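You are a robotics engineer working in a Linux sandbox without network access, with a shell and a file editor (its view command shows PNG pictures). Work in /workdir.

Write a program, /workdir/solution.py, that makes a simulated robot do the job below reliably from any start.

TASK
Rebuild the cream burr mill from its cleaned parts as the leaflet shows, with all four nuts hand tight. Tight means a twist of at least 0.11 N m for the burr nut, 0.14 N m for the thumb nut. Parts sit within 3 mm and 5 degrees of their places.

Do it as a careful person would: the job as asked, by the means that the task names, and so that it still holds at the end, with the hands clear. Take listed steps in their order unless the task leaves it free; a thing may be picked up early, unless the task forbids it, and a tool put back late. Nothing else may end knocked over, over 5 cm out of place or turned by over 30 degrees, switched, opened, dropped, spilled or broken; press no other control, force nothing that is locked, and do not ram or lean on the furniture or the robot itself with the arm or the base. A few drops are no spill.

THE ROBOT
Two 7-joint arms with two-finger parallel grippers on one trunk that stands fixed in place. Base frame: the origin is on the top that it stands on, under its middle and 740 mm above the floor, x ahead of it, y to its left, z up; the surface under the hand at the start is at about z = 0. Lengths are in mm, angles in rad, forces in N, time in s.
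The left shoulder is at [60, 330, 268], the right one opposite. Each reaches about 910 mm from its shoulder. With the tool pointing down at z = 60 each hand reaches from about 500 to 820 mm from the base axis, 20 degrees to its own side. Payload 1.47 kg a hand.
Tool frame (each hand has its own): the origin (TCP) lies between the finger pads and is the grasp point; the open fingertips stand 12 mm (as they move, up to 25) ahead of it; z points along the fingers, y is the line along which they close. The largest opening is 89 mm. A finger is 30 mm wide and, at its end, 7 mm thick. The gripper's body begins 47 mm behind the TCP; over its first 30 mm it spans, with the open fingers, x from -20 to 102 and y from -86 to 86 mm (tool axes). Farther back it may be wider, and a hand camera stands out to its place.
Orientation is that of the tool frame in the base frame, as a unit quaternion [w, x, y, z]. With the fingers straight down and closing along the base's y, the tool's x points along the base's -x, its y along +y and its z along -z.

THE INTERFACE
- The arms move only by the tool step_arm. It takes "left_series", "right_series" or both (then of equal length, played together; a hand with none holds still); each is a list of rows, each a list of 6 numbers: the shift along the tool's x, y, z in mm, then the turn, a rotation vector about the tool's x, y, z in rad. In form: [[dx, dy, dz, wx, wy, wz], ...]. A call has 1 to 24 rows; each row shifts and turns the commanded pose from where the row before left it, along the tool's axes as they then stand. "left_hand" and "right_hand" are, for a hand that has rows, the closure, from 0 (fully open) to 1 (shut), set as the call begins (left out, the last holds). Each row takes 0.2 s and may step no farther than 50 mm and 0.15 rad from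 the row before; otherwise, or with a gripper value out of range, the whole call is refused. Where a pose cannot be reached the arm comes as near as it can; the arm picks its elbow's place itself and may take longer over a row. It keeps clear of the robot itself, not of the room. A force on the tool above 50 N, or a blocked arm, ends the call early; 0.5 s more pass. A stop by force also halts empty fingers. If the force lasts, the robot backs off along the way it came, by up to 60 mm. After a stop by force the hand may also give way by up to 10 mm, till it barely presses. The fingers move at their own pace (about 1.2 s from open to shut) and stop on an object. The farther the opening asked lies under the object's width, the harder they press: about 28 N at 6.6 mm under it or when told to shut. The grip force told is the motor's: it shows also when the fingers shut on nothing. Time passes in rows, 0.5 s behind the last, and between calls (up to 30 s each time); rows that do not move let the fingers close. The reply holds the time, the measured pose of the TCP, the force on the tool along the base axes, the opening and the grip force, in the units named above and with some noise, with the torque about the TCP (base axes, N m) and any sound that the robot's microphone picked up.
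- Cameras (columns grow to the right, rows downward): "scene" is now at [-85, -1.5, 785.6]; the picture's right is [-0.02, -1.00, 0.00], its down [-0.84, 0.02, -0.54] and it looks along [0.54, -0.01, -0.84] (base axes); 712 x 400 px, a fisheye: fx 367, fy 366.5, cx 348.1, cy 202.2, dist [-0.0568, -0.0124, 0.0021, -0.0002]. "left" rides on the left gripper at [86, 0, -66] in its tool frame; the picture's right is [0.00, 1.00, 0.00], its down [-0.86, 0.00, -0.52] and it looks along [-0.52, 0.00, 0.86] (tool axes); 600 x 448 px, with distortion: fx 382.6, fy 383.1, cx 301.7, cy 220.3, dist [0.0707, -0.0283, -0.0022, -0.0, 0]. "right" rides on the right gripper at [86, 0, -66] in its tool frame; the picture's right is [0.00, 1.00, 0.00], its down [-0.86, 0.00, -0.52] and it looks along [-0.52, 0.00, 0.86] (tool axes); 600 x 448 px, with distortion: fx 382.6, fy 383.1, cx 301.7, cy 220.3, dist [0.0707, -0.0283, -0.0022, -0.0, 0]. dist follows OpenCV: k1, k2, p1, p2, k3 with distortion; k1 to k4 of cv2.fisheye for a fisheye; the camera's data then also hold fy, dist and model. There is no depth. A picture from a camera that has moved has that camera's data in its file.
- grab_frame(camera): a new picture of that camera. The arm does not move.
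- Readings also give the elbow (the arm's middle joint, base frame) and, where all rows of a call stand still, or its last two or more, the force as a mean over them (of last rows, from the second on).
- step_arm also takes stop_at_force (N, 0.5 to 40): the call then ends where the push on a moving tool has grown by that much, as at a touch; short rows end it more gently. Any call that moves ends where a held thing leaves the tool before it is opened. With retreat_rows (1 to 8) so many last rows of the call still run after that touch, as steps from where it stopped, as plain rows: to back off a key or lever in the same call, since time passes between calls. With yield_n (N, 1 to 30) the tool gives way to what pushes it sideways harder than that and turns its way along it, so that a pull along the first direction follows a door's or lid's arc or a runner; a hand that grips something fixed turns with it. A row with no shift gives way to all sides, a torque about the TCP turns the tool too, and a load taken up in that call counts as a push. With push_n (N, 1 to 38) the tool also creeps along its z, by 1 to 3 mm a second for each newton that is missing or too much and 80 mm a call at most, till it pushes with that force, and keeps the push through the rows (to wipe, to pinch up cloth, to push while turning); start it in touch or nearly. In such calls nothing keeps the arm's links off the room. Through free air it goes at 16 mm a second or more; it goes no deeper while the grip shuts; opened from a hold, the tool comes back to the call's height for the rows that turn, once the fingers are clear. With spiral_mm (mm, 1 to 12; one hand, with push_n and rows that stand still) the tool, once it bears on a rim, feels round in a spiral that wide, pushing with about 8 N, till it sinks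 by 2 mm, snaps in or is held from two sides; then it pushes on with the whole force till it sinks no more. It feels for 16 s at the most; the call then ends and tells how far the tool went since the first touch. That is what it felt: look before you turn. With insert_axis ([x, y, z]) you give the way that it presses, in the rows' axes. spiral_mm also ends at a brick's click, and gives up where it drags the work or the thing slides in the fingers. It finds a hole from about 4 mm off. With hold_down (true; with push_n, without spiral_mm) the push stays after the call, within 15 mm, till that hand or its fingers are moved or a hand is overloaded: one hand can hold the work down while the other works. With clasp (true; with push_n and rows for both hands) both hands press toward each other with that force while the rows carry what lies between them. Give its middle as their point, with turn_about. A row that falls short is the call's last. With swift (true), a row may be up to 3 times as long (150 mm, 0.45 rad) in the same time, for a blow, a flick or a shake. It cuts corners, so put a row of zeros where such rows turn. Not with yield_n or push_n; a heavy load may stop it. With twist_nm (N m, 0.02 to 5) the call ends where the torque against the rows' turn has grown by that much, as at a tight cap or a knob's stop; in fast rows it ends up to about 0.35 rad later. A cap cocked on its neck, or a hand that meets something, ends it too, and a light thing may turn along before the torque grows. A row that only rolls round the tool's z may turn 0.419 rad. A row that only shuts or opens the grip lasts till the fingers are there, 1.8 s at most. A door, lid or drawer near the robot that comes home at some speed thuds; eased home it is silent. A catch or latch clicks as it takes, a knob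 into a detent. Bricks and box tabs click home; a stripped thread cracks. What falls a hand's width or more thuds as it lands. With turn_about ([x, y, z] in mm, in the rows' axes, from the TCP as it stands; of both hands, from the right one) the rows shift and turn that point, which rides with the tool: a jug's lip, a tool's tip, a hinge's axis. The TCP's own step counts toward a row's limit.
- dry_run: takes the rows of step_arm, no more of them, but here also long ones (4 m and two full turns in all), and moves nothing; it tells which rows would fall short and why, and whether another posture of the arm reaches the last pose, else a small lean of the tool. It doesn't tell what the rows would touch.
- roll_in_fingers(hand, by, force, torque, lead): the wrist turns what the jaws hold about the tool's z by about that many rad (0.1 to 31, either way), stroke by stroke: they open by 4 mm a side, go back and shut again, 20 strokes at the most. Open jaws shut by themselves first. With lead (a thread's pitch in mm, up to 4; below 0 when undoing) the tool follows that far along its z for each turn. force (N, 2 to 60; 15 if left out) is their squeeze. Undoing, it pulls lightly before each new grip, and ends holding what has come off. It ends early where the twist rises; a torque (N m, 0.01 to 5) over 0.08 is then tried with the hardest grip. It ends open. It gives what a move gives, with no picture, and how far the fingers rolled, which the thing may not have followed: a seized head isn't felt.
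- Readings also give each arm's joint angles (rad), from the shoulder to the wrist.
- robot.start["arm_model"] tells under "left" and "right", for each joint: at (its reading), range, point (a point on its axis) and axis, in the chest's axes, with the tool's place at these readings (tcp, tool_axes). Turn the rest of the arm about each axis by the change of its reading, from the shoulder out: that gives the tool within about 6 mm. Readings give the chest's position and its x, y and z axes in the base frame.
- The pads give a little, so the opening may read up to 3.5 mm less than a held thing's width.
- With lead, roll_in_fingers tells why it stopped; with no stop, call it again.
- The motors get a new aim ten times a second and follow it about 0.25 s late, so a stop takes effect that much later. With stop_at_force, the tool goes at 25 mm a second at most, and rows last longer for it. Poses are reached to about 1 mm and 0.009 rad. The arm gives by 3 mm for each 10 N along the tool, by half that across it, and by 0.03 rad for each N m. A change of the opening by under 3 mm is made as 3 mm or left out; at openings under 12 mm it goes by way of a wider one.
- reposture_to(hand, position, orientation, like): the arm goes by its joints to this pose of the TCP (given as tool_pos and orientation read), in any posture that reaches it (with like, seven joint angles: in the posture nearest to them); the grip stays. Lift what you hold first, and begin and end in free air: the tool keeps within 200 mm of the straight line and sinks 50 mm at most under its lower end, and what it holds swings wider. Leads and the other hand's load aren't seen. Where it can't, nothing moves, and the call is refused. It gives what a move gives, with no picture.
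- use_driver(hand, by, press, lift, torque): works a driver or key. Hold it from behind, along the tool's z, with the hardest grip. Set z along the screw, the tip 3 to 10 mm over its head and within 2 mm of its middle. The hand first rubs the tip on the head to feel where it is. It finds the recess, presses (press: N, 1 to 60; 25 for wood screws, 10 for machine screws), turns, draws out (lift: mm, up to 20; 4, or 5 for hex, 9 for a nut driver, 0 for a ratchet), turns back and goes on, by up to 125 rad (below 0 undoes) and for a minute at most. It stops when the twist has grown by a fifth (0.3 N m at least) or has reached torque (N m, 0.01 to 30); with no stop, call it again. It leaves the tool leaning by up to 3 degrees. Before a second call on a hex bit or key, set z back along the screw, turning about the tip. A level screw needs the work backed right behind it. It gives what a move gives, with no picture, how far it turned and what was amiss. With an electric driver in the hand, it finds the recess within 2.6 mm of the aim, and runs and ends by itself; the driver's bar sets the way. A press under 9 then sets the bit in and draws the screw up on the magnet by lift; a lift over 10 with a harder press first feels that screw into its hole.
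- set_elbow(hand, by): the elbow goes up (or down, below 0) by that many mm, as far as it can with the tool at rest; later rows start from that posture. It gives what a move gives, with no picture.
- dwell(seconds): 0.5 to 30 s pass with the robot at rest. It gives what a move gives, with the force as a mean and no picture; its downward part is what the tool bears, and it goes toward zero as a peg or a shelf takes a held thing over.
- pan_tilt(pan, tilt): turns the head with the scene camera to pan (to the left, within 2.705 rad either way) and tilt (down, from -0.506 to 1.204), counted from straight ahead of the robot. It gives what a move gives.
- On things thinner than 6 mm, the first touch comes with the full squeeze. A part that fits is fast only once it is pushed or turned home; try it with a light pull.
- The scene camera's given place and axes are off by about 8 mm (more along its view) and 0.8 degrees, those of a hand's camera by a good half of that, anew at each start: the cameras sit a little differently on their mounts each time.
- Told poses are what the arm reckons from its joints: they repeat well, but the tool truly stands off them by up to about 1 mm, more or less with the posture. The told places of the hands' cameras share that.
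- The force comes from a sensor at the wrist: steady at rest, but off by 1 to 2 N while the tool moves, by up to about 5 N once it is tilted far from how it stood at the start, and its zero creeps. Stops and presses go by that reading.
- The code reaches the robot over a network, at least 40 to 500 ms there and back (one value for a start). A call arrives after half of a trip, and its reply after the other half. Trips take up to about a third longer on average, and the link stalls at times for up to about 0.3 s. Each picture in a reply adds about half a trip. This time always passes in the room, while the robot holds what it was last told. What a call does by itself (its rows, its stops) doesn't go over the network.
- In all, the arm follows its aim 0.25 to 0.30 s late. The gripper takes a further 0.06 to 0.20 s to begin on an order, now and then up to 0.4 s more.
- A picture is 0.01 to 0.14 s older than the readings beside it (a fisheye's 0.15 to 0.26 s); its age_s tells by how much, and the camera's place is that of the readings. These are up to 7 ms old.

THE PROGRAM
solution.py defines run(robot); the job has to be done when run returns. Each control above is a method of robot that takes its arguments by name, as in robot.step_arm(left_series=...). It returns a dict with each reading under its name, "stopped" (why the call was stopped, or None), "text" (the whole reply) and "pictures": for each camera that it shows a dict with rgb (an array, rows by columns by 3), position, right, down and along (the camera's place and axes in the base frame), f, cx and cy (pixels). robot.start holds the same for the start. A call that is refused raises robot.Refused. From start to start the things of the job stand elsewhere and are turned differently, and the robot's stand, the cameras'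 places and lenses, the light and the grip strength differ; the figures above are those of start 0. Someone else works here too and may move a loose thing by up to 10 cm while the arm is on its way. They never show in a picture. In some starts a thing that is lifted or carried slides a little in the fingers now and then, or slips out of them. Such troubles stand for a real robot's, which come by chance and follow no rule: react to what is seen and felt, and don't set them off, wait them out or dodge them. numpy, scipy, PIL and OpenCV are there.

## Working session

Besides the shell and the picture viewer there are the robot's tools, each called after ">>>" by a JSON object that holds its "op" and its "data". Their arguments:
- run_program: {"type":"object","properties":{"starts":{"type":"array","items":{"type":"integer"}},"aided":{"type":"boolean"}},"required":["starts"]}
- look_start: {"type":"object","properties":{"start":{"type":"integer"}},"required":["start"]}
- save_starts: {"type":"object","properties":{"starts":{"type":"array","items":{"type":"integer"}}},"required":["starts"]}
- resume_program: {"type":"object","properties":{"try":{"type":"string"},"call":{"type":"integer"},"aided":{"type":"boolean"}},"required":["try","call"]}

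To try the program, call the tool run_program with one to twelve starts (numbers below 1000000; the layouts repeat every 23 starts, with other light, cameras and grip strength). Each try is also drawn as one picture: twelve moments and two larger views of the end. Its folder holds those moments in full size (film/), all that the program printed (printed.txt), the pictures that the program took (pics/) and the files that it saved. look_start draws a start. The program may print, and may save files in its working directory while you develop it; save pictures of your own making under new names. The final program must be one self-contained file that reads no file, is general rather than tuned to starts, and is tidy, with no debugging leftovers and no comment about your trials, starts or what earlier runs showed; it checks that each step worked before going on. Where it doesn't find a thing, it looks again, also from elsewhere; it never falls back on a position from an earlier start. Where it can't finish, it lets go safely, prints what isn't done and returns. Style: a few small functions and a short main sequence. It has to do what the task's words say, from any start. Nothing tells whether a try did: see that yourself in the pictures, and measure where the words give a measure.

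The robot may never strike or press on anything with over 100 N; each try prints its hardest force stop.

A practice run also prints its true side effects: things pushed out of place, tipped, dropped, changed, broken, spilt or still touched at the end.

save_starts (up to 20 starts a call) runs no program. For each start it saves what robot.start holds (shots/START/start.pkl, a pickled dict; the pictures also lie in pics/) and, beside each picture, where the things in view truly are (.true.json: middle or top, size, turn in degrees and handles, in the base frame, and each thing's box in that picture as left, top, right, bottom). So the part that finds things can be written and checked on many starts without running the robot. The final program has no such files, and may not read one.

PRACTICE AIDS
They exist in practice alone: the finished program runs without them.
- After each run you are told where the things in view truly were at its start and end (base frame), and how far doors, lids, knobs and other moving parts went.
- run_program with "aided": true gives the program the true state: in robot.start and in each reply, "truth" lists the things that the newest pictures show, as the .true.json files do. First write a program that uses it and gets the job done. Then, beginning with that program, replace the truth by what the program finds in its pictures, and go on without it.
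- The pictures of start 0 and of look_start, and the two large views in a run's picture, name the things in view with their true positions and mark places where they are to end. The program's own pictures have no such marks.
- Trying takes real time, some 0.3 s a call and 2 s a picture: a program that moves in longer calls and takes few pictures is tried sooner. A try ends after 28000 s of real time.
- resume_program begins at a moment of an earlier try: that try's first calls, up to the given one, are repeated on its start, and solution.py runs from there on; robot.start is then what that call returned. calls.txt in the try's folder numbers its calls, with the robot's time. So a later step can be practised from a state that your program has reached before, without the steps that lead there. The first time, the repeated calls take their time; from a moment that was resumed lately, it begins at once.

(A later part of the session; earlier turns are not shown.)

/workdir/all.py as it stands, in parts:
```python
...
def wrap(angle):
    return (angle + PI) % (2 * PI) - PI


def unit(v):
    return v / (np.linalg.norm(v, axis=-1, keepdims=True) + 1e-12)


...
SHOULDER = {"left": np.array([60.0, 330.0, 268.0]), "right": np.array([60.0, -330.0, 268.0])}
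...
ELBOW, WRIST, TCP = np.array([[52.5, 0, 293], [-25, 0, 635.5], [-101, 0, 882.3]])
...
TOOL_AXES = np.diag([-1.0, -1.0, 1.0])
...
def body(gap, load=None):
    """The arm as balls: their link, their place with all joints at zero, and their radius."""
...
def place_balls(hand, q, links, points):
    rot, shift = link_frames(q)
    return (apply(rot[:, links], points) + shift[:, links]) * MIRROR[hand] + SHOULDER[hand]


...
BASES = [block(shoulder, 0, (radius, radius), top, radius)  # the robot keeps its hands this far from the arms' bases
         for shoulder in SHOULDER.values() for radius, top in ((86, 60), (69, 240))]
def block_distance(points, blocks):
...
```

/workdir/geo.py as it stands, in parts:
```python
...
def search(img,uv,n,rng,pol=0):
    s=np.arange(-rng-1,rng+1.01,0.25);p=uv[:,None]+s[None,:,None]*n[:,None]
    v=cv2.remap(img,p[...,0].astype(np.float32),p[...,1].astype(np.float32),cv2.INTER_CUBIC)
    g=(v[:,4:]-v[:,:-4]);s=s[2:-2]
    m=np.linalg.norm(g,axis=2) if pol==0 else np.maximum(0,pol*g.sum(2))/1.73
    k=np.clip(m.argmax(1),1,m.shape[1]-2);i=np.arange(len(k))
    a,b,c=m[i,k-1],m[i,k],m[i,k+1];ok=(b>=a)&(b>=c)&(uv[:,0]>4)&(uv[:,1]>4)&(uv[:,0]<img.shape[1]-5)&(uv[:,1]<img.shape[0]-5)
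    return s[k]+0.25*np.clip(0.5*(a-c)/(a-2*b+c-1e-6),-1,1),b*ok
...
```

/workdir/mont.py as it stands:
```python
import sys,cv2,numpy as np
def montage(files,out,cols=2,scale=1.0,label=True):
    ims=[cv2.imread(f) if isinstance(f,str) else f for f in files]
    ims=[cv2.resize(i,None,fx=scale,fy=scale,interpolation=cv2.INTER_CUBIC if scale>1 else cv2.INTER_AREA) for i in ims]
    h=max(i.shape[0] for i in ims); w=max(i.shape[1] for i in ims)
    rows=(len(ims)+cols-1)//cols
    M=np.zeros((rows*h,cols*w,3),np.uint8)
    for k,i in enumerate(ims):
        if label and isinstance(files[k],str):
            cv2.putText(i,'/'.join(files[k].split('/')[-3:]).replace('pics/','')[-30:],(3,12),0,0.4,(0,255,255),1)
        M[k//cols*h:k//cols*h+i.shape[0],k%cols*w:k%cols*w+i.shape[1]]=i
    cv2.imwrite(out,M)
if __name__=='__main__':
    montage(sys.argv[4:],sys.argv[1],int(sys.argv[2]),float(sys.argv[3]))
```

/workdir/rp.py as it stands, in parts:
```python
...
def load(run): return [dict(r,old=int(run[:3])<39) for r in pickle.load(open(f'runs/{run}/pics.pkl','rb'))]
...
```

```bash
cd /workdir; cat exp.py; cat dev.py; cat lib.py rp.py sim.py f2.py; cat q15.py q16.py
```

```text
import re
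def _run(robot):
    b=Bot(robot);b.room=Room(look_round(b));rng=np.random.default_rng(int(abs(b.pose('left')[0][0])*10));D=[];h='right'
    def limit(c,d,z,ax,gap):
        R=np.arange(260,40,-3.);P=c+np.outer(R,d)+z*UP
        balls=body(gap);hb=balls[0]==7;loc=(balls[1][hb]-TCP)@TOOL_AXES;W=P[:,None]+loc@ax.T
        O=b.balls('left',2);cl=(np.linalg.norm(W[:,:,None]-O[:,:3],axis=-1)-balls[2][hb][:,None]-O[:,3]).min((1,2))
        return R[np.argmax(cl<10)]
    try:
      for rep in range(5):
        q=b.rest('left');q[0]=rng.uniform(-2.2,2.2)
        if b.space('left',parked=True).clearance(q[None])[0]<15: q=b.rest('left')
        with suppress(Trouble): b.park('right');b.travel('left',q)
        for k in range(6):
            a=rng.uniform(-1.9,0.3);d=np.array([np.cos(a),np.sin(a),0]);c=SHOULDER['left']*(1,1,0);yaw=rng.uniform(-PI,PI);gap=rng.choice([25,40,65,78])
            cost,_,q=best_posture(b.space(h),(c+d*300+UP*340)[None,None],downward(yaw)[None,None],b.joints(h),[],15)
            if q is None: continue
            try: b.grip(h,gap);b.travel(h,q)
            except Trouble: continue
            for j in range(14):
                z=rng.choice([22,35,75,130,160,200,250]);y=yaw+rng.uniform(-.4,.4);pitch=0
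                if z<80 and rng.random()<.6: pitch=rng.uniform(0,.6)*-np.sign(np.cos(y-a)) *-1
                ax=downward(y,pitch)
                if (ax[:,2]@d)>0: pitch=-pitch;ax=downward(y,pitch)
                r=limit(c,d,z,ax,b.gap(h));p0,p1=c+d*(r+42)+UP*z,c+d*(r-21)+UP*z
                here,now=b.pose(h);v=c+d*300+UP*z
                rows=[np.r_[(v-here)@now,Rotation.from_matrix(now.T@ax).as_rotvec()].tolist(),np.r_[(p0-v)@ax,0,0,0].tolist()]+[np.r_[(p1-p0)@ax/21,0,0,0].tolist()]*21
                t=b.call('dry_run',right_series=rows)['text'];m=re.search(r'row (\d+)',t)
                D.append(dict(gap=b.gap(h),p0=p0,p1=p1,ax=ax,k=int(m.group(1)) if m else 99,t=t[:400],q=b.joints(h),ql=b.joints('left'),pitch=pitch,a=a,yaw=y,z=z))
    finally: pickle.dump(D,open('dry.pkl','wb'));print(len(D))


# ======== development harness (not part of the final program)
import pickle,time,base64,traceback,zlib
np.set_printoptions(precision=1,suppress=True,linewidth=200)
DEV={'n':0,'pics':[],'states':{},'truth':[],'tag':'','t0':time.time()}
LOG=open('log.txt','w');EV=open('ev.txt','w')
def ev(*a): print(DEV['n'],*a,file=EV,flush=True)
KINDS={k.name:k for k in (MILL,LEAFLET,CUP,CHUTE,SWEEPER,CONE,BURR_NUT,SPACER,CARRIER,THUMB_NUT,RING_BURR,TUBE,STOPPER)}
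TNAME={'mill':'burr mill','stopper':'bean tube stopper'}
def pk(t): return t and (t.kind.name,t.place.tolist(),t.axes.tolist())
def upk(t): return t and Thing(KINDS[t[0]],np.array(t[1]),np.array(t[2]))
def state(b): return dict(room={k:np.array(v).tolist() for k,v in b.room.__dict__.items()} if b.room else None,mount={h:b.mount[h].tolist() for h in HANDS},grips={h:pk(b.grips[h]) for h in HANDS},leaflet=pk(b.leaflet),mill=pk(b.mill),loose=[pk(t) for t in b.loose],done=[STEPS.index(s) for s in b.done],n=DEV['n'])
def restore(b,s):
    b.room=Room.__new__(Room);b.room.__dict__.update({k:np.array(v) for k,v in s['room'].items()})
    for h in HANDS: b.mount[h][:]=s['mount'][h];b.grips[h]=upk(s['grips'][h])
    b.leaflet,b.mill,b.loose,b.done=upk(s['leaflet']),upk(s['mill']),[upk(t) for t in s['loose']],[STEPS[i] for i in s['done']];DEV['n']=s['n']
def err(t):
    c=[x for x in DEV['truth'] if x['name']==TNAME.get(t.kind.name,t.kind.name)]
    if not c: return '-'
    m=t.at((0,{'mill':-33.3,'burr carrier':9}.get(t.kind.name,0),0));x=min(c,key=lambda x:np.hypot(*(np.array(x['centre'])-m)[:2]))
    e=(m-x['centre'])[:2]
    return f"e({e[0]:.1f},{e[1]:.1f},{t.place[2]-x['foot_top_z'][0]:.1f})"+(f" y{np.degrees(wrap((t.yaw-np.radians(x['yaw']))*t.kind.alike)/t.kind.alike):.1f}" if t.kind.alike<24 else '')+(f" TILT{x['tilt']}" if x['tilt'] else '')
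_call=Bot.call
def call(b,c,**a):
    try: r=_call(b,c,**a)
    except Refusal as e: ev('REFUSED',str(e)[:150]);raise
    if c!='dry_run': DEV['n']+=1
    if r.get('truth') is not None and c=='grab_frame': DEV['truth']=r['truth']
    h=a.get('hand') or a.get('camera') or ('left' if 'left_series' in a else 'right')
    args={k:(v if not k.endswith('series') else (len(v),np.round(np.sum(v,0),2).tolist())) for k,v in a.items() if k not in ('like','orientation','position','insert_axis')}
    extra=' | '.join(l for l in r['text'].split('\n') if not l.startswith(('left_','right_','chest','head','clock','taken')) and 'joints allow' not in l).replace('; the commanded pose is now the measured one','')
    if h in HANDS and c!='grab_frame':
        p=b.pose(h)[0];l=(p-b.mill.place)@b.mill.axes if b.mill and np.hypot(*(p-b.mill.place)[:2])<130 else p
        print(DEV['n'],b.now['clock'],c,args,np.array(l),'F',np.array(b.now[h+'_ft_force']),'Tz',b.now[h+'_ft_torque'][2],'gap',b.gap(h),b.now[h+'_gripper_force'],'q',np.round(b.joints(h),2).tolist(),extra,file=LOG,flush=True)
    else: print(DEV['n'],c,args,extra,file=LOG,flush=True)
    if 'heard' in extra or 'left the tool' in extra or 'fall short' in extra or 'out of reach' in extra or r.get('stopped') and not ('stop_at_force' in a or 'twist_nm' in a or 'spiral_mm' in a): ev('!',c,extra[:140])
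    if c=='grab_frame':
        d=dict(r['pictures'][a['camera']]);d['rgb']=cv2.imencode('.png',d['rgb'])[1].tobytes()
        DEV['pics'].append(dict(n=DEV['n'],tag=DEV['tag'],cam=a['camera'],data=d,now={k:v for k,v in b.now.items() if k not in('pictures','text')},state=state(b)))
    return r
Bot.call=call
def traced(name,before=None,after=None):
    f=globals()[name]
    def g(*a,**k):
        old=DEV['tag'];DEV['tag']=name;x=before(*a,**k) if before else None
        try: r=f(*a,**k)
        except Trouble as e: ev('  x',name,e);raise
        finally: DEV['tag']=old
        if after: after(x,r,*a,**k)
        return r
    globals()[name]=g
_support=support
def support(p,t): DEV['pic']=p;return _support(p,t)
def sup(t): return '%.2f/%.2f'%_support(DEV['pic'],t)
def b_carry(b,step): DEV['states'][DEV['n']]=state(b);ev('STEP',STEPS.index(step),step.kind.name,f"t={b.now['clock']:.0f} real={time.time()-DEV['t0']:.0f}")
traced('carry_out',b_carry)
traced('take',lambda b,p,r:ev(' take',r.hand,f'pitch {r.hold.pitch} cost {r.cost:.1f}',p.place[:2]),lambda x,_,b,p,r:ev(' took',b.gap(r.hand),b.now[r.hand+'_gripper_force'],b.grips[r.hand].place-r.hold.grip(p.kind).place))
traced('spotted',None,lambda x,r,b,h,p,*a,**k:ev('  spot',f'{apart(r,p):.1f}',err(r),sup(r),f"c{colour_match(DEV['pic'],r):.2f}"))
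traced('check_grip',lambda b,h:b.held(h),lambda x,r,b,h:(support(r,b.held(h)),ev('  grip',b.held(h).place-x.place,f't{np.degrees(b.held(h).tilt):.0f}',err(b.held(h)),sup(b.held(h)))))
traced('locate',lambda b,*a:b.mill,lambda x,r,b,st,p:ev('  mill',b.mill.place-x.place,err(b.mill),sup(b.mill),'seat',r.place-st.seated(b.mill).place))
def inmill(b,h): return (b.held(h).place-b.mill.place)@b.mill.axes
traced('press_home',None,lambda x,r,b,h,s,p:ev('  pressed',round(b.pose(h)[0][2]-(s.seat[2]+s.press[1]+fingertip(s.press[0])),1),'F',np.array(b.now[h+'_ft_force'])))
traced('lower',None,lambda x,r,b,h,z,*a:ev('  lower',inmill(b,h) if z>0 else r,'F',np.array(b.now[h+'_ft_force'])))
traced('screw_down',lambda b,h,s:DEV['n'],lambda x,r,b,h,s:ev('  screwed',DEV['n']-x,'calls Tz',b.now[h+'_ft_torque'][2]))
traced('survey',None,lambda x,r,b,p:ev('survey',len(p),'pics, missing',[k.name for k in missing(b).elements()]))
traced('calibrate',None,lambda x,r,b,h,p:ev('mount',h,b.mount[h][:3],b.mount[h][3:]*1000))
traced('check_seat',None,lambda x,r,b,h,p:(support(DEV['last'],r),ev('  seat',r.place-p.place,f't{np.degrees(r.tilt):.0f}',err(r),sup(r))))
_cl=close_look
def close_look(*a): DEV['last']=_cl(*a);return DEV['last']
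traced('as_seated',None,lambda x,r,p,t:DEV['tag']=='press_home' and ev('   seen',r.place-t.place,f't{np.degrees(r.tilt):.0f}',err(r),sup(r)))
for name in ('dip_in','sink','set_down','recover','fit','plan','photograph'): traced(name)
RESUME=None
_run=run
def run(robot):
    try:
        if RESUME:
            b=Bot(robot);restore(b,RESUME);globals().get('resumed',assemble)(b)
        else: _run(robot)
    except Exception: ev(traceback.format_exc());print(traceback.format_exc()[-600:])
    finally:
        ev('TRUTH',[(t['name'],t['foot_top_z'],t['tilt']) for t in DEV['truth']]);ev('END',f"real={time.time()-DEV['t0']:.0f} cpu={time.process_time():.0f}")
        pickle.dump(DEV['pics'],open('pics.pkl','wb'));pickle.dump(DEV['states'],open('states.pkl','wb'))
import glob,pickle,warnings,time,sys,json
exec(compile(''.join(open(f).read() for f in sorted(glob.glob('src/[a-z]_*.py'))),'all.py','exec'))
open('all.py','w').write(''.join(open(f).read() for f in sorted(glob.glob('src/[a-z]_*.py'))))
from mont import montage
np.set_printoptions(precision=1,suppress=True,linewidth=200)
from pv import *
import glob
KINDS={k.name:k for k in (MILL,LEAFLET,CUP,CHUTE,SWEEPER,CONE,BURR_NUT,SPACER,CARRIER,THUMB_NUT,RING_BURR,TUBE,STOPPER)}
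def upk(t): return t and Thing(KINDS[t[0]],np.array(t[1]),np.array(t[2]))
class Rep:
    Refused=Exception
    def __init__(s,n): s.start=n
    def grab_frame(s,camera): return {'pictures':{camera:s.p}}
def load(run): return [dict(r,old=int(run[:3])<39) for r in pickle.load(open(f'runs/{run}/pics.pkl','rb'))]
def botat(rec):
    r=Rep(rec['now']);b=Bot(r);s=rec['state']
    if s['room']: b.room=Room.__new__(Room);b.room.__dict__.update({k:np.array(v) for k,v in s['room'].items()})
    for h in HANDS: b.mount[h][:]=s['mount'][h];b.grips[h]=upk(s['grips'][h])
    if rec.get('old'):
        for h in HANDS: b.mount[h][:3]+=np.array([-.7,0,1.])@CAM
    b.leaflet,b.mill,b.loose,b.done=upk(s['leaflet']),upk(s['mill']),[upk(t) for t in s['loose']],[STEPS[i] for i in s['done']]
    r.p=dict(rec['data']);r.p['rgb']=cv2.imdecode(np.frombuffer(r.p['rgb'],np.uint8),1)
    return b,b.look(rec['cam'])
def at(P,n): return botat(min(P,key=lambda r:abs(r['n']-n)))
def bgr(p): return p.rgb[...,::-1].copy()
def overlay(p,things,scale=1.):
    im=cv2.resize(bgr(p),None,fx=scale,fy=scale,interpolation=cv2.INTER_CUBIC);im=(255*(im/255.)**.7).astype(np.uint8)
    for t in things:
        for u in (p.project(t.at(t.edges(p.camera()[0])[0]))+.5)*scale-.5:
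            if np.abs(u).max()<5000: cv2.circle(im,(int(u[0]*8),int(u[1]*8)),6,(0,255,0),-1,cv2.LINE_AA,3)
    return im
from lib import *
from db import *
from t4 import Fake
KIND={k.name:k for k in (MILL,LEAFLET,CUP,CHUTE,SWEEPER,CONE,BURR_NUT,SPACER,CARRIER,THUMB_NUT,RING_BURR,TUBE,STOPPER)}
KIND['burr mill']=MILL;KIND['bean tube stopper']=STOPPER
_R={}
def room_of(s):
    if not _R and os.path.exists('rooms.pkl'): _R.update(pickle.load(open('rooms.pkl','rb')))
    if s not in _R:
        _R[s]=Room([Picture(p,np.zeros(6)) for c,p,n in pickle.load(open(SURV[s],'rb'))[:5]]).__dict__;pickle.dump(_R,open('rooms.pkl','wb'))
    r=Room.__new__(Room);r.__dict__.update(_R[s]);return r
def true_things(T):
    out=[]
    for t in T:
        k=KIND[t['name']];th=Thing(k,np.array([*t['centre'][:2],0.]),turn(2,np.radians(t['yaw'])))
        if k is MILL: th.place=th.at((0,33.3,0))
        if k is CARRIER: th.place=th.at((0,-9,0))
        out.append(th)
    return out
def world(s):
    bot=Bot(Fake(s));bot.room=room_of(s);bot.room.unknown=45;T=true_things(DB[s])
    bot.mill=[t for t in T if t.kind is MILL][0];bot.leaflet=[t for t in T if t.kind is LEAFLET][0];bot.loose=[t for t in T if t.kind not in(MILL,LEAFLET)]
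    return bot
from sim import *
from multiprocessing import Pool
def one(s):
    bot=world(s);out=[];t0=time.time();hs=''
    if len(bot.loose)!=15: return
    for st in STEPS:
        part=min((p for p in bot.loose if p.kind is st.kind),key=lambda p:apart(p,bot.mill))
        try:
            take,leave=plan(bot,part,st)
            if leave.thing.place[2]==0:
                sp=bot.space(take.hand,opening(st.kind),touching=[part],parked=True);c=take.cost
                out.append(f'{st.kind.name[:5]}:{take.hand[0]} p{take.hold.pitch} c{c:.1f}')
                part.place,part.axes=leave.thing.place,leave.thing.axes;take,leave=plan(bot,part,st);assert leave.thing.place[2]>0
            hs+=take.hand[0]
            if take.cost+leave.cost>3.2: out.append(f'[{st.kind.name[:5]} {take.cost:.1f}+{leave.cost:.1f}]')
        except Trouble as e: out.append(f'!!{st.kind.name}');hs+='!'
        bot.loose.remove(part);bot.done.append(st)
    print(s,hs,' '.join(out),f'{time.time()-t0:.0f}s',flush=True)
if __name__=='__main__': Pool(2).map(one,range(23),1)
from rp import *
import re
def near(run,n,h):
    P=load(run);rec=[r for r in P if r['n']<=n][-1];b,p=botat(rec)
    l=[x for x in open(f'runs/{run}/log.txt') if x.startswith(f'{n} ')][0];q=np.array(eval(re.search(r'q (\[.*?\])',l)[1]))
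    o=other_hand(h);lk=body(b.gap(h))[0];A=b.balls(h,posture=q);Bo=b.balls(o)
    print(run,'tool',tool_pose(h,q)[0],'mill',b.mill.place,np.degrees(b.mill.yaw),'other q',np.round(b.joints(o),2).tolist())
    for name,Bb,lb in (('other',Bo,lk),('fixed',FIXED,np.arange(len(FIXED)))):
        d=cdist(A[:,:3],Bb[:,:3])-A[:,3:]-Bb[:,3]
        for L in range(2,8):
            dd=np.where((lk==L)[:,None],d,1e3);i,j=np.unravel_index(dd.argmin(),d.shape)
            if dd.min()<90: print('  ',name,'link',L,'vs',lb[j],'%.0f'%d[i,j],A[i],Bb[j])
near('038_start1',96,'left');near('038_start1',106,'left');near('038_start5',156,'right');near('038_start5',318,'right')
from sim import *
for s in range(23):
    T=true_things(DB[s]);m=[t for t in T if t.kind is MILL][0]
    d=lambda p:min(np.hypot(*(p-x)[:2]) for x in SHOULDER.values())
    near=[(t.kind.name[:6],int(d(t.place)),int(np.hypot(*t.place[:2]))) for t in T if t.kind not in(MILL,LEAFLET) and (d(t.place)<135 or np.hypot(*t.place[:2])<150)]
    print(s,len(T),m.place[:2],int(np.degrees(m.yaw)),'shaft',int(d(m.place)),'cup',int(d(m.at((0,-94,0)))),'post',int(np.hypot(*m.at((0,-94,0))[:2])),near)
```

```bash
cd /workdir; cat > q17.py <<'E'
from lib import *
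import re,collections
D=sum([pickle.load(open(f'runs/039_start{s}/dry.pkl','rb')) for s in (7,14,21)],[])
print(len(D),collections.Counter(d['k'] for d in D))
c=collections.Counter(re.sub(r'[-\d.]+','#',d['t'])[:200] for d in D)
for k,v in c.most_common(12): print(v,k)
for d in D[:6]: print(d['t'])
E
python3 q17.py; python3 q16.py
```

```text
826 Counter({13: 98, 16: 91, 12: 87, 15: 82, 11: 69, 14: 66, 17: 61, 10: 41, 1: 36, 18: 27, 7: 25, 2: 21, 9: 21, 19: 20, 8: 16, 6: 15, 21: 12, 20: 10, 22: 9, 99: 7, 5: 6, 23: 4, 3: 2})
52 right hand would fall short: row #, #, #, #, #, #, #, #, #, #, #, # (row #: the arm would meet the other arm; short by # mm and # rad; no clear posture reaches the last pose from here)
48 right hand would fall short: row #, #, #, #, #, #, #, # (row #: the arm would meet the other arm; short by # mm and # rad; no clear posture reaches the last pose from here; it does with the tool turne
43 right hand would fall short: row #, #, #, #, #, #, #, #, #, #, #, #, # (row #: the arm would meet the other arm; short by # mm and # rad; no clear posture reaches the last pose from here)
43 right hand would fall short: row #, #, #, #, #, #, #, #, #, #, # (row #: the arm would meet the other arm; short by # mm and # rad; no clear posture reaches the last pose from here)
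34 right hand would fall short: row #, #, #, #, #, #, # (row #: the arm would meet the other arm; short by # mm and # rad; no clear posture reaches the last pose from here; it does with the tool turned b
26 right hand would fall short: row #, #, #, #, #, #, #, #, # (row #: the arm would meet the other arm; short by # mm and # rad; no clear posture reaches the last pose from here)
26 right hand would fall short: row #, #, #, #, #, #, #, #, # (row #: the arm would meet the other arm; short by # mm and # rad; no clear posture reaches the last pose from here; it does with the tool tu
25 right hand would fall short: row #, #, #, #, #, #, #, #, #, #, # (row #: the arm would meet the robot's body; short by # mm and # rad; no clear posture reaches the last pose from here)
25 right hand would fall short: row #, #, #, #, #, #, #, #, #, #, #, #, #, # (row #: the arm would meet the robot's body; short by # mm and # rad; no clear posture reaches the last pose from here)
24 right hand would fall short: row #, #, #, #, #, #, #, #, #, #, # (row #: the arm would meet the other arm; short by # mm and # rad; no clear posture reaches the last pose from here; it does with the t
23 right hand would fall short: row #, #, #, #, #, #, #, #, #, # (row #: the arm would meet the robot's body; short by # mm and # rad; no clear posture reaches the last pose from here)
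23 right hand would fall short: row #, #, #, #, #, #, #, # (row #: the arm would meet the other arm; short by # mm and # rad; no clear posture reaches the last pose from here)
right hand would fall short: row 14, 15, 16, 17, 18, 19, 20, 21, 22, 23 (row 14: the arm would meet the robot's body; short by 6.0 mm and 0.0 rad; no clear posture reaches the last pose from here)
right hand would fall short: row 16, 17, 18, 19, 20, 21, 22, 23 (row 16: the arm would meet the other arm; short by 4.0 mm and 0.0 rad; no clear posture reaches the last pose from here)
right hand would fall short: row 15, 16, 17, 18, 19, 20, 21, 22, 23 (row 15: the arm would meet the robot's body; short by 4.0 mm and 0.0 rad; no clear posture reaches the last pose from here)
right hand would fall short: row 15, 16, 17, 18, 19, 20, 21, 22, 23 (row 15: the arm would meet the robot's body; short by 4.0 mm and 0.0 rad; no clear posture reaches the last pose from here)
right hand would fall short: row 13, 14, 15, 16, 17, 18, 19, 20, 21, 22, 23 (row 13: the arm would meet the other arm; short by 4.0 mm and 0.0 rad; no clear posture reaches the last pose from here; it does with the tool turned by [-0.087, 0.524, 0.0] rad about the base axes)
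right hand would fall short: row 14, 15, 16, 17, 18, 19, 20, 21, 22, 23 (row 14: the arm would meet the robot's body; short by 4.0 mm and 0.0 rad; no clear posture reaches the last pose from here)
0 17 [ 256.4 -100.8] 32 shaft 301 cup 288 post 355 [('sweepe', 103, 274), ('bean t', 227, 116), ('stoppe', 297, 113), ('burr n', 239, 97)]
1 17 [ 319.5 -198.5] -45 shaft 290 cup 203 post 366 [('dosing', 280, 110), ('chute', 99, 236), ('bean t', 282, 142), ('spacer', 122, 407)]
2 17 [ 448.  -227.2] -106 shaft 401 cup 324 post 410 [('spacer', 121, 420)]
3 17 [398.3 143.7] -87 shaft 386 cup 310 post 334 [('thumb ', 284, 144), ('spacer', 119, 305)]
4 17 [374.6   1.2] -32 shaft 455 cup 365 post 334 [('chute', 227, 130), ('sweepe', 274, 92), ('stoppe', 253, 116)]
5 17 [236.5 223.8] -142 shaft 206 cup 122 post 347 [('cone b', 379, 131), ('burr n', 233, 106)]
6 17 [326.5 223.8] -71 shaft 286 cup 224 post 306 [('dosing', 126, 418), ('stoppe', 134, 261)]
7 17 [ 411.7 -192.7] -72 shaft 377 cup 283 post 391 []
8 17 [243.  274.1] 46 shaft 191 cup 278 post 374 [('spacer', 89, 384)]
9 17 [203.  285.1] 46 shaft 149 cup 237 post 348 [('burr n', 311, 146)]
10 17 [449.8 164.8] -80 shaft 423 cup 348 post 386 [('dosing', 321, 134)]
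11 17 [388.7 -35.6] -43 shaft 441 cup 347 post 340 [('cone b', 97, 275), ('stoppe', 292, 140), ('burr n', 285, 87)]
12 17 [466.2 126.7] -94 shaft 454 cup 369 post 395 [('stoppe', 116, 295), ('thumb ', 310, 146)]
13 17 [ 426.3 -231.6] -91 shaft 379 cup 290 post 404 []
14 17 [ 486.3 -152.9] -76 shaft 461 cup 368 post 432 []
15 17 [ 337.3 -116.3] -42 shaft 350 cup 258 post 331 [('dosing', 237, 131), ('bean t', 191, 147), ('burr n', 314, 106)]
16 17 [434.6  86.4] -146 shaft 446 cup 362 post 415 [('sweepe', 119, 254), ('spacer', 293, 107)]
17 17 [432.3 156.1] -76 shaft 410 cup 343 post 366 []
18 17 [277.5 -10.6] 50 shaft 386 cup 388 post 356 [('cone b', 108, 228), ('bean t', 284, 146), ('spacer', 125, 223)]
19 17 [388.8 138.4] 105 shaft 380 cup 451 post 506 [('stoppe', 123, 449)]
20 17 [411.1  99.1] -83 shaft 420 cup 353 post 329 [('bean t', 107, 266), ('thumb ', 107, 323)]
21 17 [507.1 175.2] -25 shaft 473 cup 472 post 475 []
22 17 [ 153.7 -201. ] 90 shaft 159 cup 227 post 318 []
```

```bash
cd /workdir; cat > q17.py <<'E'
from lib import *
import re,collections
D=sum([pickle.load(open(f'runs/039_start{s}/dry.pkl','rb')) for s in (7,14,21)],[])
c=SHOULDER['left']*(1,1,0)
R=[]
for d in D:
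    m=re.search(r'row \d+: ([^;]*); short by ([\d.]+)',d['t'])
    if not m or not 3<=d['k']<=23: continue
    why=m.group(1);u=unit(d['p1']-d['p0']);p=d['p0']+u*((d['k']-2)*3-float(m.group(2)))
    d['p']=p;d['why']=why;d['r']=np.linalg.norm((p-c)[:2]);d['short']=float(m.group(2));R.append(d)
print(collections.Counter(d['why'] for d in R));print(collections.Counter(d['short'] for d in R))
pickle.dump(R,open('dry_all.pkl','wb'))
def clear(d):
    balls=body(d['gap']);hb=balls[0]==7;loc=(balls[1][hb]-TCP)@TOOL_AXES;W=d['p']+loc@d['ax'].T
    l,pts,rad=body(89);O=np.c_[place_balls('left',d['ql'][None],l,pts)[0],rad][l<=2]
    g=np.linalg.norm(W[:,None]-O[:,:3],axis=-1)-balls[2][hb][:,None]-O[:,3];i,j=np.unravel_index(g.argmin(),g.shape)
    return g.min(),loc[i],l[l<=2][j],block_distance(W,BASES).min() if 0 else (block_distance(W,BASES)-balls[2][hb]).min()
for z in (22,35,75,130,160,200,250):
    S=sorted([d for d in R if d['z']==z and d['pitch']==0 and 'meet' in d['why']],key=lambda d:abs(wrap(d['yaw']-d['a'])))
    print('z',z)
    for d in S[::max(1,len(S)//14)]:
        g,loc,l,bb=clear(d)
        print(f"  rel {wrap(d['yaw']-d['a']):5.2f} gap {d['gap']:3.0f} r {d['r']:5.1f} q1rel {wrap(-d['ql'][0]-d['a']):5.2f} {d['why'][19:]:18s} g {g:5.1f} B {bb:5.1f} {loc} L{l}")
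E
python3 q17.py
```

```text
Counter({'the arm would meet the other arm': 497, "the arm would meet the robot's body": 264, 'joint 1, 2 at its end (1 is at the shoulder)': 1})
Counter({5.0: 223, 4.0: 222, 3.0: 163, 6.0: 154})
z 22
  rel -0.09 gap  65 r 173.0 q1rel  0.28 the robot's body   g   8.8 B -11.2 [ 93.   0. -75.] L0
  rel -0.23 gap  65 r 171.0 q1rel  0.22 the robot's body   g  11.1 B  -8.9 [ 93.   0. -75.] L0
  rel  0.31 gap  65 r 168.0 q1rel  0.81 the robot's body   g  12.2 B  -7.8 [ 93.   0. -75.] L0
  rel  0.38 gap  25 r 165.0 q1rel  0.21 the robot's body   g  13.5 B  -6.5 [ 93.   0. -75.] L0
  rel -0.50 gap  78 r 163.0 q1rel -0.71 the robot's body   g  20.6 B   0.6 [ 93.   0. -75.] L0
  rel  0.70 gap  40 r 139.0 q1rel  0.25 the robot's body   g  18.2 B  -1.9 [ 93.   0. -75.] L0
  rel -0.81 gap  65 r 134.0 q1rel  0.10 the robot's body   g  24.8 B  -1.0 [ 93.   0. -75.] L0
  rel  0.83 gap  65 r 134.0 q1rel -0.50 the robot's body   g  26.8 B  -2.0 [ 93.   0. -75.] L0
  rel -1.06 gap  65 r 128.0 q1rel -0.68 the robot's body   g  16.2 B -16.2 [  0.  -56.4 -60. ] L0
  rel  1.11 gap  65 r 153.0 q1rel -0.63 the robot's body   g  37.8 B   5.0 [  0.   56.4 -60. ] L0
  rel -1.22 gap  25 r 131.0 q1rel  0.40 the robot's body   g  28.3 B  -1.9 [   3.   -18.  -108.7] L0
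  rel -1.48 gap  25 r 144.0 q1rel -1.06 the robot's body   g  40.0 B   7.9 [  0.  -36.4 -60. ] L0
  rel -1.64 gap  25 r 145.0 q1rel -0.28 the robot's body   g  40.9 B   8.8 [  0.  -36.4 -60. ] L0
  rel  1.75 gap  40 r 153.0 q1rel -0.54 the robot's body   g  42.1 B   9.9 [  0.  44. -60.] L0
  rel  1.88 gap  65 r 156.0 q1rel -0.66 the robot's body   g  36.0 B   3.8 [  0.   56.4 -60. ] L0
  rel -2.27 gap  25 r 126.0 q1rel  0.02 the robot's body   g  30.3 B  -0.1 [   3.   -18.  -108.7] L0
  rel  2.45 gap  78 r 117.0 q1rel -0.09 the robot's body   g  18.3 B -13.7 [-42.   0. -84.] L0
  rel -2.54 gap  78 r 122.0 q1rel -1.15 the robot's body   g  20.0 B  -4.4 [-42.   0. -84.] L0
  rel  2.73 gap  65 r 123.0 q1rel -0.23 the robot's body   g  15.6 B  -4.7 [-42.   0. -84.] L0
  rel -2.88 gap  25 r 119.0 q1rel  0.28 the robot's body   g   8.6 B -11.8 [-42.   0. -84.] L0
  rel  2.97 gap  65 r 123.0 q1rel -0.23 the robot's body   g  11.3 B  -9.0 [-42.   0. -84.] L0
z 35
  rel  0.11 gap  25 r 179.0 q1rel -0.58 the robot's body   g  15.9 B  -4.9 [ 93.   0. -75.] L0
  rel  0.13 gap  25 r 179.0 q1rel -0.58 the robot's body   g  16.4 B  -4.4 [ 93.   0. -75.] L0
  rel -0.20 gap  25 r 171.0 q1rel  0.21 the robot's body   g  10.8 B -10.1 [ 93.   0. -75.] L0
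  rel -0.24 gap  25 r 168.0 q1rel  0.37 the robot's body   g   9.8 B -11.0 [ 93.   0. -75.] L0
  rel -0.37 gap  65 r 167.0 q1rel  0.14 the robot's body   g  15.9 B  -4.9 [ 93.   0. -75.] L0
  rel  0.44 gap  25 r 157.0 q1rel -0.58 the robot's body   g  11.7 B  -9.2 [ 93.   0. -75.] L0
  rel -0.45 gap  65 r 162.0 q1rel  0.14 the robot's body   g  16.7 B  -4.2 [ 93.   0. -75.] L0
  rel -0.50 gap  65 r 164.0 q1rel  0.10 the robot's body   g  22.1 B   1.3 [ 93.   0. -75.] L0
  rel -0.54 gap  78 r 154.0 q1rel -0.71 the robot's body   g  17.5 B  -3.3 [ 93.   0. -75.] L0
  rel  0.60 gap  40 r 144.0 q1rel  0.25 the robot's body   g  14.3 B  -6.6 [ 93.   0. -75.] L0
  rel -0.72 gap  78 r 130.0 q1rel -0.46 the robot's body   g  14.4 B  -6.5 [ 93.   0. -75.] L0
  rel -0.85 gap  40 r 123.0 q1rel  0.03 the robot's body   g  21.5 B  -3.2 [ 93.   0. -75.] L0
  rel -0.93 gap  40 r 122.0 q1rel  0.10 the robot's body   g  21.1 B  -5.7 [  3. -18. -66.] L0
  rel -1.21 gap  25 r 131.0 q1rel  0.40 the robot's body   g  28.2 B   2.0 [  3. -18. -66.] L0
  rel  1.24 gap  25 r 142.0 q1rel  0.21 the robot's body   g  39.1 B  12.1 [  3.  18. -66.] L0
  rel -1.46 gap  25 r 143.0 q1rel -1.06 the robot's body   g  38.0 B  11.4 [  0.  -36.4 -60. ] L0
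  rel  1.68 gap  25 r 144.0 q1rel -0.47 the robot's body   g  38.7 B  12.2 [  0.   36.6 -60. ] L0
  rel -1.98 gap  25 r 143.0 q1rel  0.30 the robot's body   g  41.6 B  13.9 [  0.  -36.4 -60. ] L0
  rel  2.00 gap  65 r 133.0 q1rel  0.14 the robot's body   g  15.9 B  -8.4 [  0.   56.6 -60. ] L0
  rel  2.07 gap  65 r 128.0 q1rel  0.14 the robot's body   g  14.0 B  -9.5 [  0.   56.6 -60. ] L0
  rel  2.08 gap  25 r 118.0 q1rel  0.13 the robot's body   g  19.0 B  -6.6 [  0.   36.4 -60. ] L0
  rel  2.16 gap  65 r 125.0 q1rel  0.14 the robot's body   g  15.2 B  -9.4 [  0.   56.6 -60. ] L0
  rel -2.47 gap  25 r 118.0 q1rel  0.02 the robot's body   g  18.1 B  -1.9 [ -42.    0. -104.] L0
  rel  2.71 gap  65 r 124.0 q1rel -0.23 the robot's body   g  16.7 B  -3.3 [ -42.    0. -104.] L0
  rel  2.90 gap  65 r 119.0 q1rel  0.28 the robot's body   g   7.9 B -12.1 [ -42.    0. -104.] L0
  rel -2.90 gap  25 r 128.0 q1rel -0.52 the robot's body   g  16.8 B  -3.2 [ -42.    0. -104.] L0
z 75
  rel  0.02 gap  65 r 174.0 q1rel  0.81 the robot's body   g   9.9 B -11.0 [ 93.   0. -75.] L0
  rel  0.29 gap  65 r 169.0 q1rel  0.81 the robot's body   g  13.1 B  -7.8 [ 93.   0. -75.] L0
  rel -0.52 gap  40 r 155.0 q1rel  0.03 the robot's body   g  16.2 B  -4.6 [ 93.   0. -75.] L0
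  rel  0.58 gap  65 r 144.0 q1rel  0.81 the robot's body   g  12.4 B  -8.5 [ 93.   0. -75.] L0
  rel -0.70 gap  65 r 130.0 q1rel  0.28 the robot's body   g  12.6 B  -8.3 [ 93.   0. -75.] L0
  rel -0.80 gap  40 r 117.0 q1rel  0.10 the robot's body   g  13.1 B  -7.7 [ 93.   0. -75.] L0
  rel -0.89 gap  25 r 122.0 q1rel  0.40 the robot's body   g  21.6 B   1.5 [  3. -18. -66.] L0
  rel  1.03 gap  65 r 136.0 q1rel -0.63 the robot's body   g  23.4 B   3.4 [  0.   56.4 -60. ] L0
  rel -1.07 gap  78 r 163.0 q1rel  0.98 the other arm      g  19.7 B  22.8 [   3.  -18. -130.] L2
  rel -1.19 gap  25 r 128.0 q1rel  0.40 the other arm      g  25.3 B   5.2 [  3. -18. -66.] L0
  rel  1.31 gap  65 r 148.0 q1rel -0.50 the robot's body   g  25.5 B   5.4 [  0.   56.6 -60. ] L0
  rel  1.38 gap  25 r 127.0 q1rel  0.15 the robot's body   g  22.3 B   2.3 [  0.   36.6 -60. ] L0
  rel -1.39 gap  78 r 151.0 q1rel -0.53 the robot's body   g  20.7 B   0.7 [  0. -63. -60.] L0
  rel -1.46 gap  25 r 188.0 q1rel  1.64 the other arm      g  25.8 B  62.9 [   3.  -18. -130.] L2
  rel -1.57 gap  78 r 152.0 q1rel -0.53 the robot's body   g  20.1 B   0.0 [  0. -63. -60.] L0
  rel -1.93 gap  40 r 139.0 q1rel -0.63 the robot's body   g  30.0 B  10.0 [  0. -44. -60.] L0
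  rel -1.95 gap  25 r 132.0 q1rel  0.30 the robot's body   g  30.1 B  10.0 [  0.  -36.4 -60. ] L0
  rel -2.52 gap  78 r 121.0 q1rel -0.02 the robot's body   g  19.3 B  -0.7 [ -42.    0. -104.] L0
  rel  2.86 gap  78 r 129.0 q1rel -0.65 the robot's body   g  18.4 B  -1.7 [ -42.    0. -104.] L0
  rel  3.07 gap  25 r 125.0 q1rel  0.28 the other arm      g  12.2 B  -7.8 [ -42.    0. -104.] L0
z 130
  rel -0.02 gap  65 r 174.0 q1rel -0.51 the other arm      g  10.1 B -11.0 [ 93.   0. -75.] L0
  rel -0.19 gap  25 r 171.0 q1rel  0.56 the other arm      g  10.7 B -10.4 [ 93.   0. -75.] L0
  rel  0.36 gap  25 r 165.0 q1rel -0.58 the other arm      g  13.6 B  -7.4 [ 93.   0. -75.] L0
  rel  0.52 gap  40 r 146.0 q1rel  0.25 the other arm      g   4.1 B -12.2 [ 93.   0. -75.] L2
  rel -0.79 gap  40 r 117.0 q1rel -0.14 the other arm      g  12.3 B  -8.7 [ 93.   0. -75.] L0
  rel -0.89 gap  40 r 186.0 q1rel  1.46 the other arm      g  10.3 B  54.5 [   3.  -18. -130.] L2
  rel -1.03 gap  65 r 131.0 q1rel -0.68 the other arm      g  19.3 B  -1.6 [  0.  -56.4 -60. ] L0
  rel -1.17 gap  25 r 124.0 q1rel  0.40 the other arm      g  13.8 B   1.4 [   3.  -18. -130.] L2
  rel  1.31 gap  25 r 130.0 q1rel  0.21 the other arm      g  26.8 B   6.3 [  3.   18.  -87.3] L0
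  rel -1.47 gap  40 r 139.0 q1rel -0.63 the other arm      g  27.1 B   6.3 [  0. -44. -60.] L0
  rel -1.71 gap  25 r 131.0 q1rel -0.29 the other arm      g  26.9 B   6.1 [  0.  -36.4 -60. ] L0
  rel -2.09 gap  25 r 122.0 q1rel  0.30 the other arm      g  17.1 B   3.1 [ -42.    0. -104.] L2
  rel -2.34 gap  78 r 120.0 q1rel -1.15 the other arm      g  18.5 B  -2.3 [  0. -63. -60.] L0
  rel  2.76 gap  65 r 128.0 q1rel -0.23 the other arm      g  19.6 B  -0.5 [-42.   0. -84.] L0
  rel -2.94 gap  78 r 132.0 q1rel -0.65 the other arm      g  20.4 B   0.3 [-42.   0. -84.] L0
z 160
  rel -0.00 gap  65 r 174.0 q1rel  0.28 the other arm      g  10.8 B -11.0 [ 93.   0. -75.] L0
  rel -0.16 gap  65 r 182.0 q1rel -0.51 the other arm      g  21.1 B  -0.5 [ 93.   0. -75.] L0
  rel -0.46 gap  25 r 161.0 q1rel  0.37 the other arm      g  17.5 B  -4.2 [ 93.   0. -75.] L0
  rel -0.64 gap  65 r 143.0 q1rel  0.14 the other arm      g  17.5 B  -4.1 [ 93.   0. -75.] L0
  rel  0.68 gap  40 r 161.0 q1rel  0.25 the other arm      g   1.6 B  14.6 [ 93.   0. -75.] L2
  rel -0.83 gap  65 r 120.0 q1rel  0.14 the other arm      g  16.9 B  -2.6 [  0.  -56.4 -60. ] L2
  rel  1.07 gap  25 r 124.0 q1rel  0.15 the other arm      g  -1.2 B   2.0 [ 93.   0. -75.] L2
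  rel  1.24 gap  25 r 129.0 q1rel  0.21 the other arm      g  13.8 B   6.0 [ 93.   0. -75.] L2
  rel -1.44 gap  78 r 146.0 q1rel -0.53 the other arm      g  14.9 B  -5.1 [  0. -63. -60.] L0
  rel  1.60 gap  25 r 133.0 q1rel  0.13 the other arm      g  27.6 B   7.6 [  0.   36.4 -60. ] L0
  rel  1.97 gap  25 r 125.0 q1rel  0.13 the other arm      g  23.5 B   3.5 [  0.   36.4 -60. ] L0
  rel -2.12 gap  40 r 177.0 q1rel  1.27 the other arm      g  11.2 B  52.4 [   3.   -18.  -108.7] L2
  rel -2.48 gap  25 r 124.0 q1rel -0.52 the other arm      g  23.4 B   3.7 [-42.   0. -94.] L0
  rel  2.69 gap  65 r 132.0 q1rel -0.23 the other arm      g  25.1 B   5.4 [-42.   0. -94.] L0
  rel -3.00 gap  65 r 126.0 q1rel  0.23 the other arm      g  12.2 B  -5.9 [ -42.    0. -104.] L1
z 200
  rel -0.00 gap  65 r 174.0 q1rel  0.28 the other arm      g   8.5 B  14.0 [ 93.   0. -75.] L1
  rel -0.15 gap  65 r 173.0 q1rel  0.22 the other arm      g  12.1 B  14.5 [ 93.   0. -75.] L0
  rel  0.39 gap  25 r 239.0 q1rel  1.69 the other arm      g  13.4 B  71.5 [ 93.   0. -75.] L2
  rel -0.57 gap  78 r 171.0 q1rel  0.98 the other arm      g   5.1 B  27.7 [  0. -63. -60.] L2
  rel -0.67 gap  25 r 143.0 q1rel  0.40 the other arm      g  20.1 B  18.1 [ 93.   0. -75.] L0
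  rel -0.85 gap  40 r 121.0 q1rel  0.03 the other arm      g  20.5 B   7.1 [  0. -44. -60.] L1
  rel  1.10 gap  65 r 146.0 q1rel -0.50 the other arm      g  30.1 B  14.3 [  0.   56.6 -60. ] L0
  rel -1.22 gap  25 r 136.0 q1rel  0.40 the other arm      g  20.9 B  18.1 [  0.  -36.6 -60. ] L2
  rel -1.37 gap  40 r 200.0 q1rel  1.27 the other arm      g  15.9 B  70.4 [  0. -44. -60.] L2
  rel -1.50 gap  78 r 163.0 q1rel  0.50 the other arm      g  17.8 B  16.7 [  0.  -62.8 -60. ] L2
  rel  1.85 gap  25 r 127.0 q1rel  0.15 the other arm      g  22.9 B   8.7 [  0.   36.4 -60. ] L1
  rel  2.07 gap  78 r 137.0 q1rel -0.09 the other arm      g  17.9 B   2.4 [  0.  63. -60.] L1
  rel -2.43 gap  25 r 121.0 q1rel -0.52 the other arm      g  25.8 B  14.8 [-42.   0. -84.] L0
  rel -2.80 gap  78 r 132.0 q1rel -1.15 the other arm      g  26.0 B  28.3 [-42.   0. -84.] L0
  rel -3.12 gap  65 r 125.0 q1rel  0.28 the other arm      g  12.4 B  24.2 [-42.   0. -84.] L1
z 250
  rel  0.02 gap  40 r 136.0 q1rel  0.25 the other arm      g   2.5 B  51.0 [ 93.   0. -75.] L1
  rel  0.23 gap  25 r 248.0 q1rel  1.69 the other arm      g   8.6 B 100.8 [ 93.   0. -75.] L2
  rel -0.48 gap  78 r 162.0 q1rel  0.98 the other arm      g   8.2 B  60.1 [  0. -54. -35.] L2
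  rel -0.65 gap  40 r 102.0 q1rel -0.14 the other arm      g  19.6 B   2.9 [  0. -35. -35.] L1
  rel  0.89 gap  25 r 116.0 q1rel -0.34 the other arm      g  27.2 B  18.2 [ 93.   0. -75.] L1
  rel  1.06 gap  25 r 125.0 q1rel -0.34 the other arm      g  36.5 B  26.5 [  0.   27.4 -35. ] L0
  rel -1.26 gap  25 r 125.0 q1rel -0.28 the other arm      g  33.8 B  26.5 [  0.  -27.4 -35. ] L0
  rel -1.38 gap  40 r 207.0 q1rel  1.46 the other arm      g  24.3 B  93.1 [  0. -44. -60.] L2
  rel -1.56 gap  25 r 206.0 q1rel  1.64 the other arm      g  26.4 B  98.5 [  0.  -36.4 -60. ] L2
  rel -1.75 gap  25 r 133.0 q1rel -0.29 the other arm      g  40.2 B  35.1 [  0.  -31.9 -47.5] L0
  rel  1.90 gap  65 r 135.0 q1rel -0.66 the other arm      g  26.2 B  18.1 [  0.   47.4 -35. ] L0
  rel  2.11 gap  25 r 120.0 q1rel  0.13 the other arm      g  27.4 B  21.5 [  0.   31.9 -47.5] L1
  rel  2.44 gap  40 r 114.0 q1rel  0.19 the other arm      g  20.5 B  13.7 [  0.  35. -35.] L1
  rel  2.72 gap  40 r  99.0 q1rel  0.19 the other arm      g  13.0 B   4.8 [  0.  35. -35.] L1
  rel  2.90 gap  78 r  89.0 q1rel -0.65 the other arm      g  19.5 B   3.3 [-42.   0. -84.] L0
```

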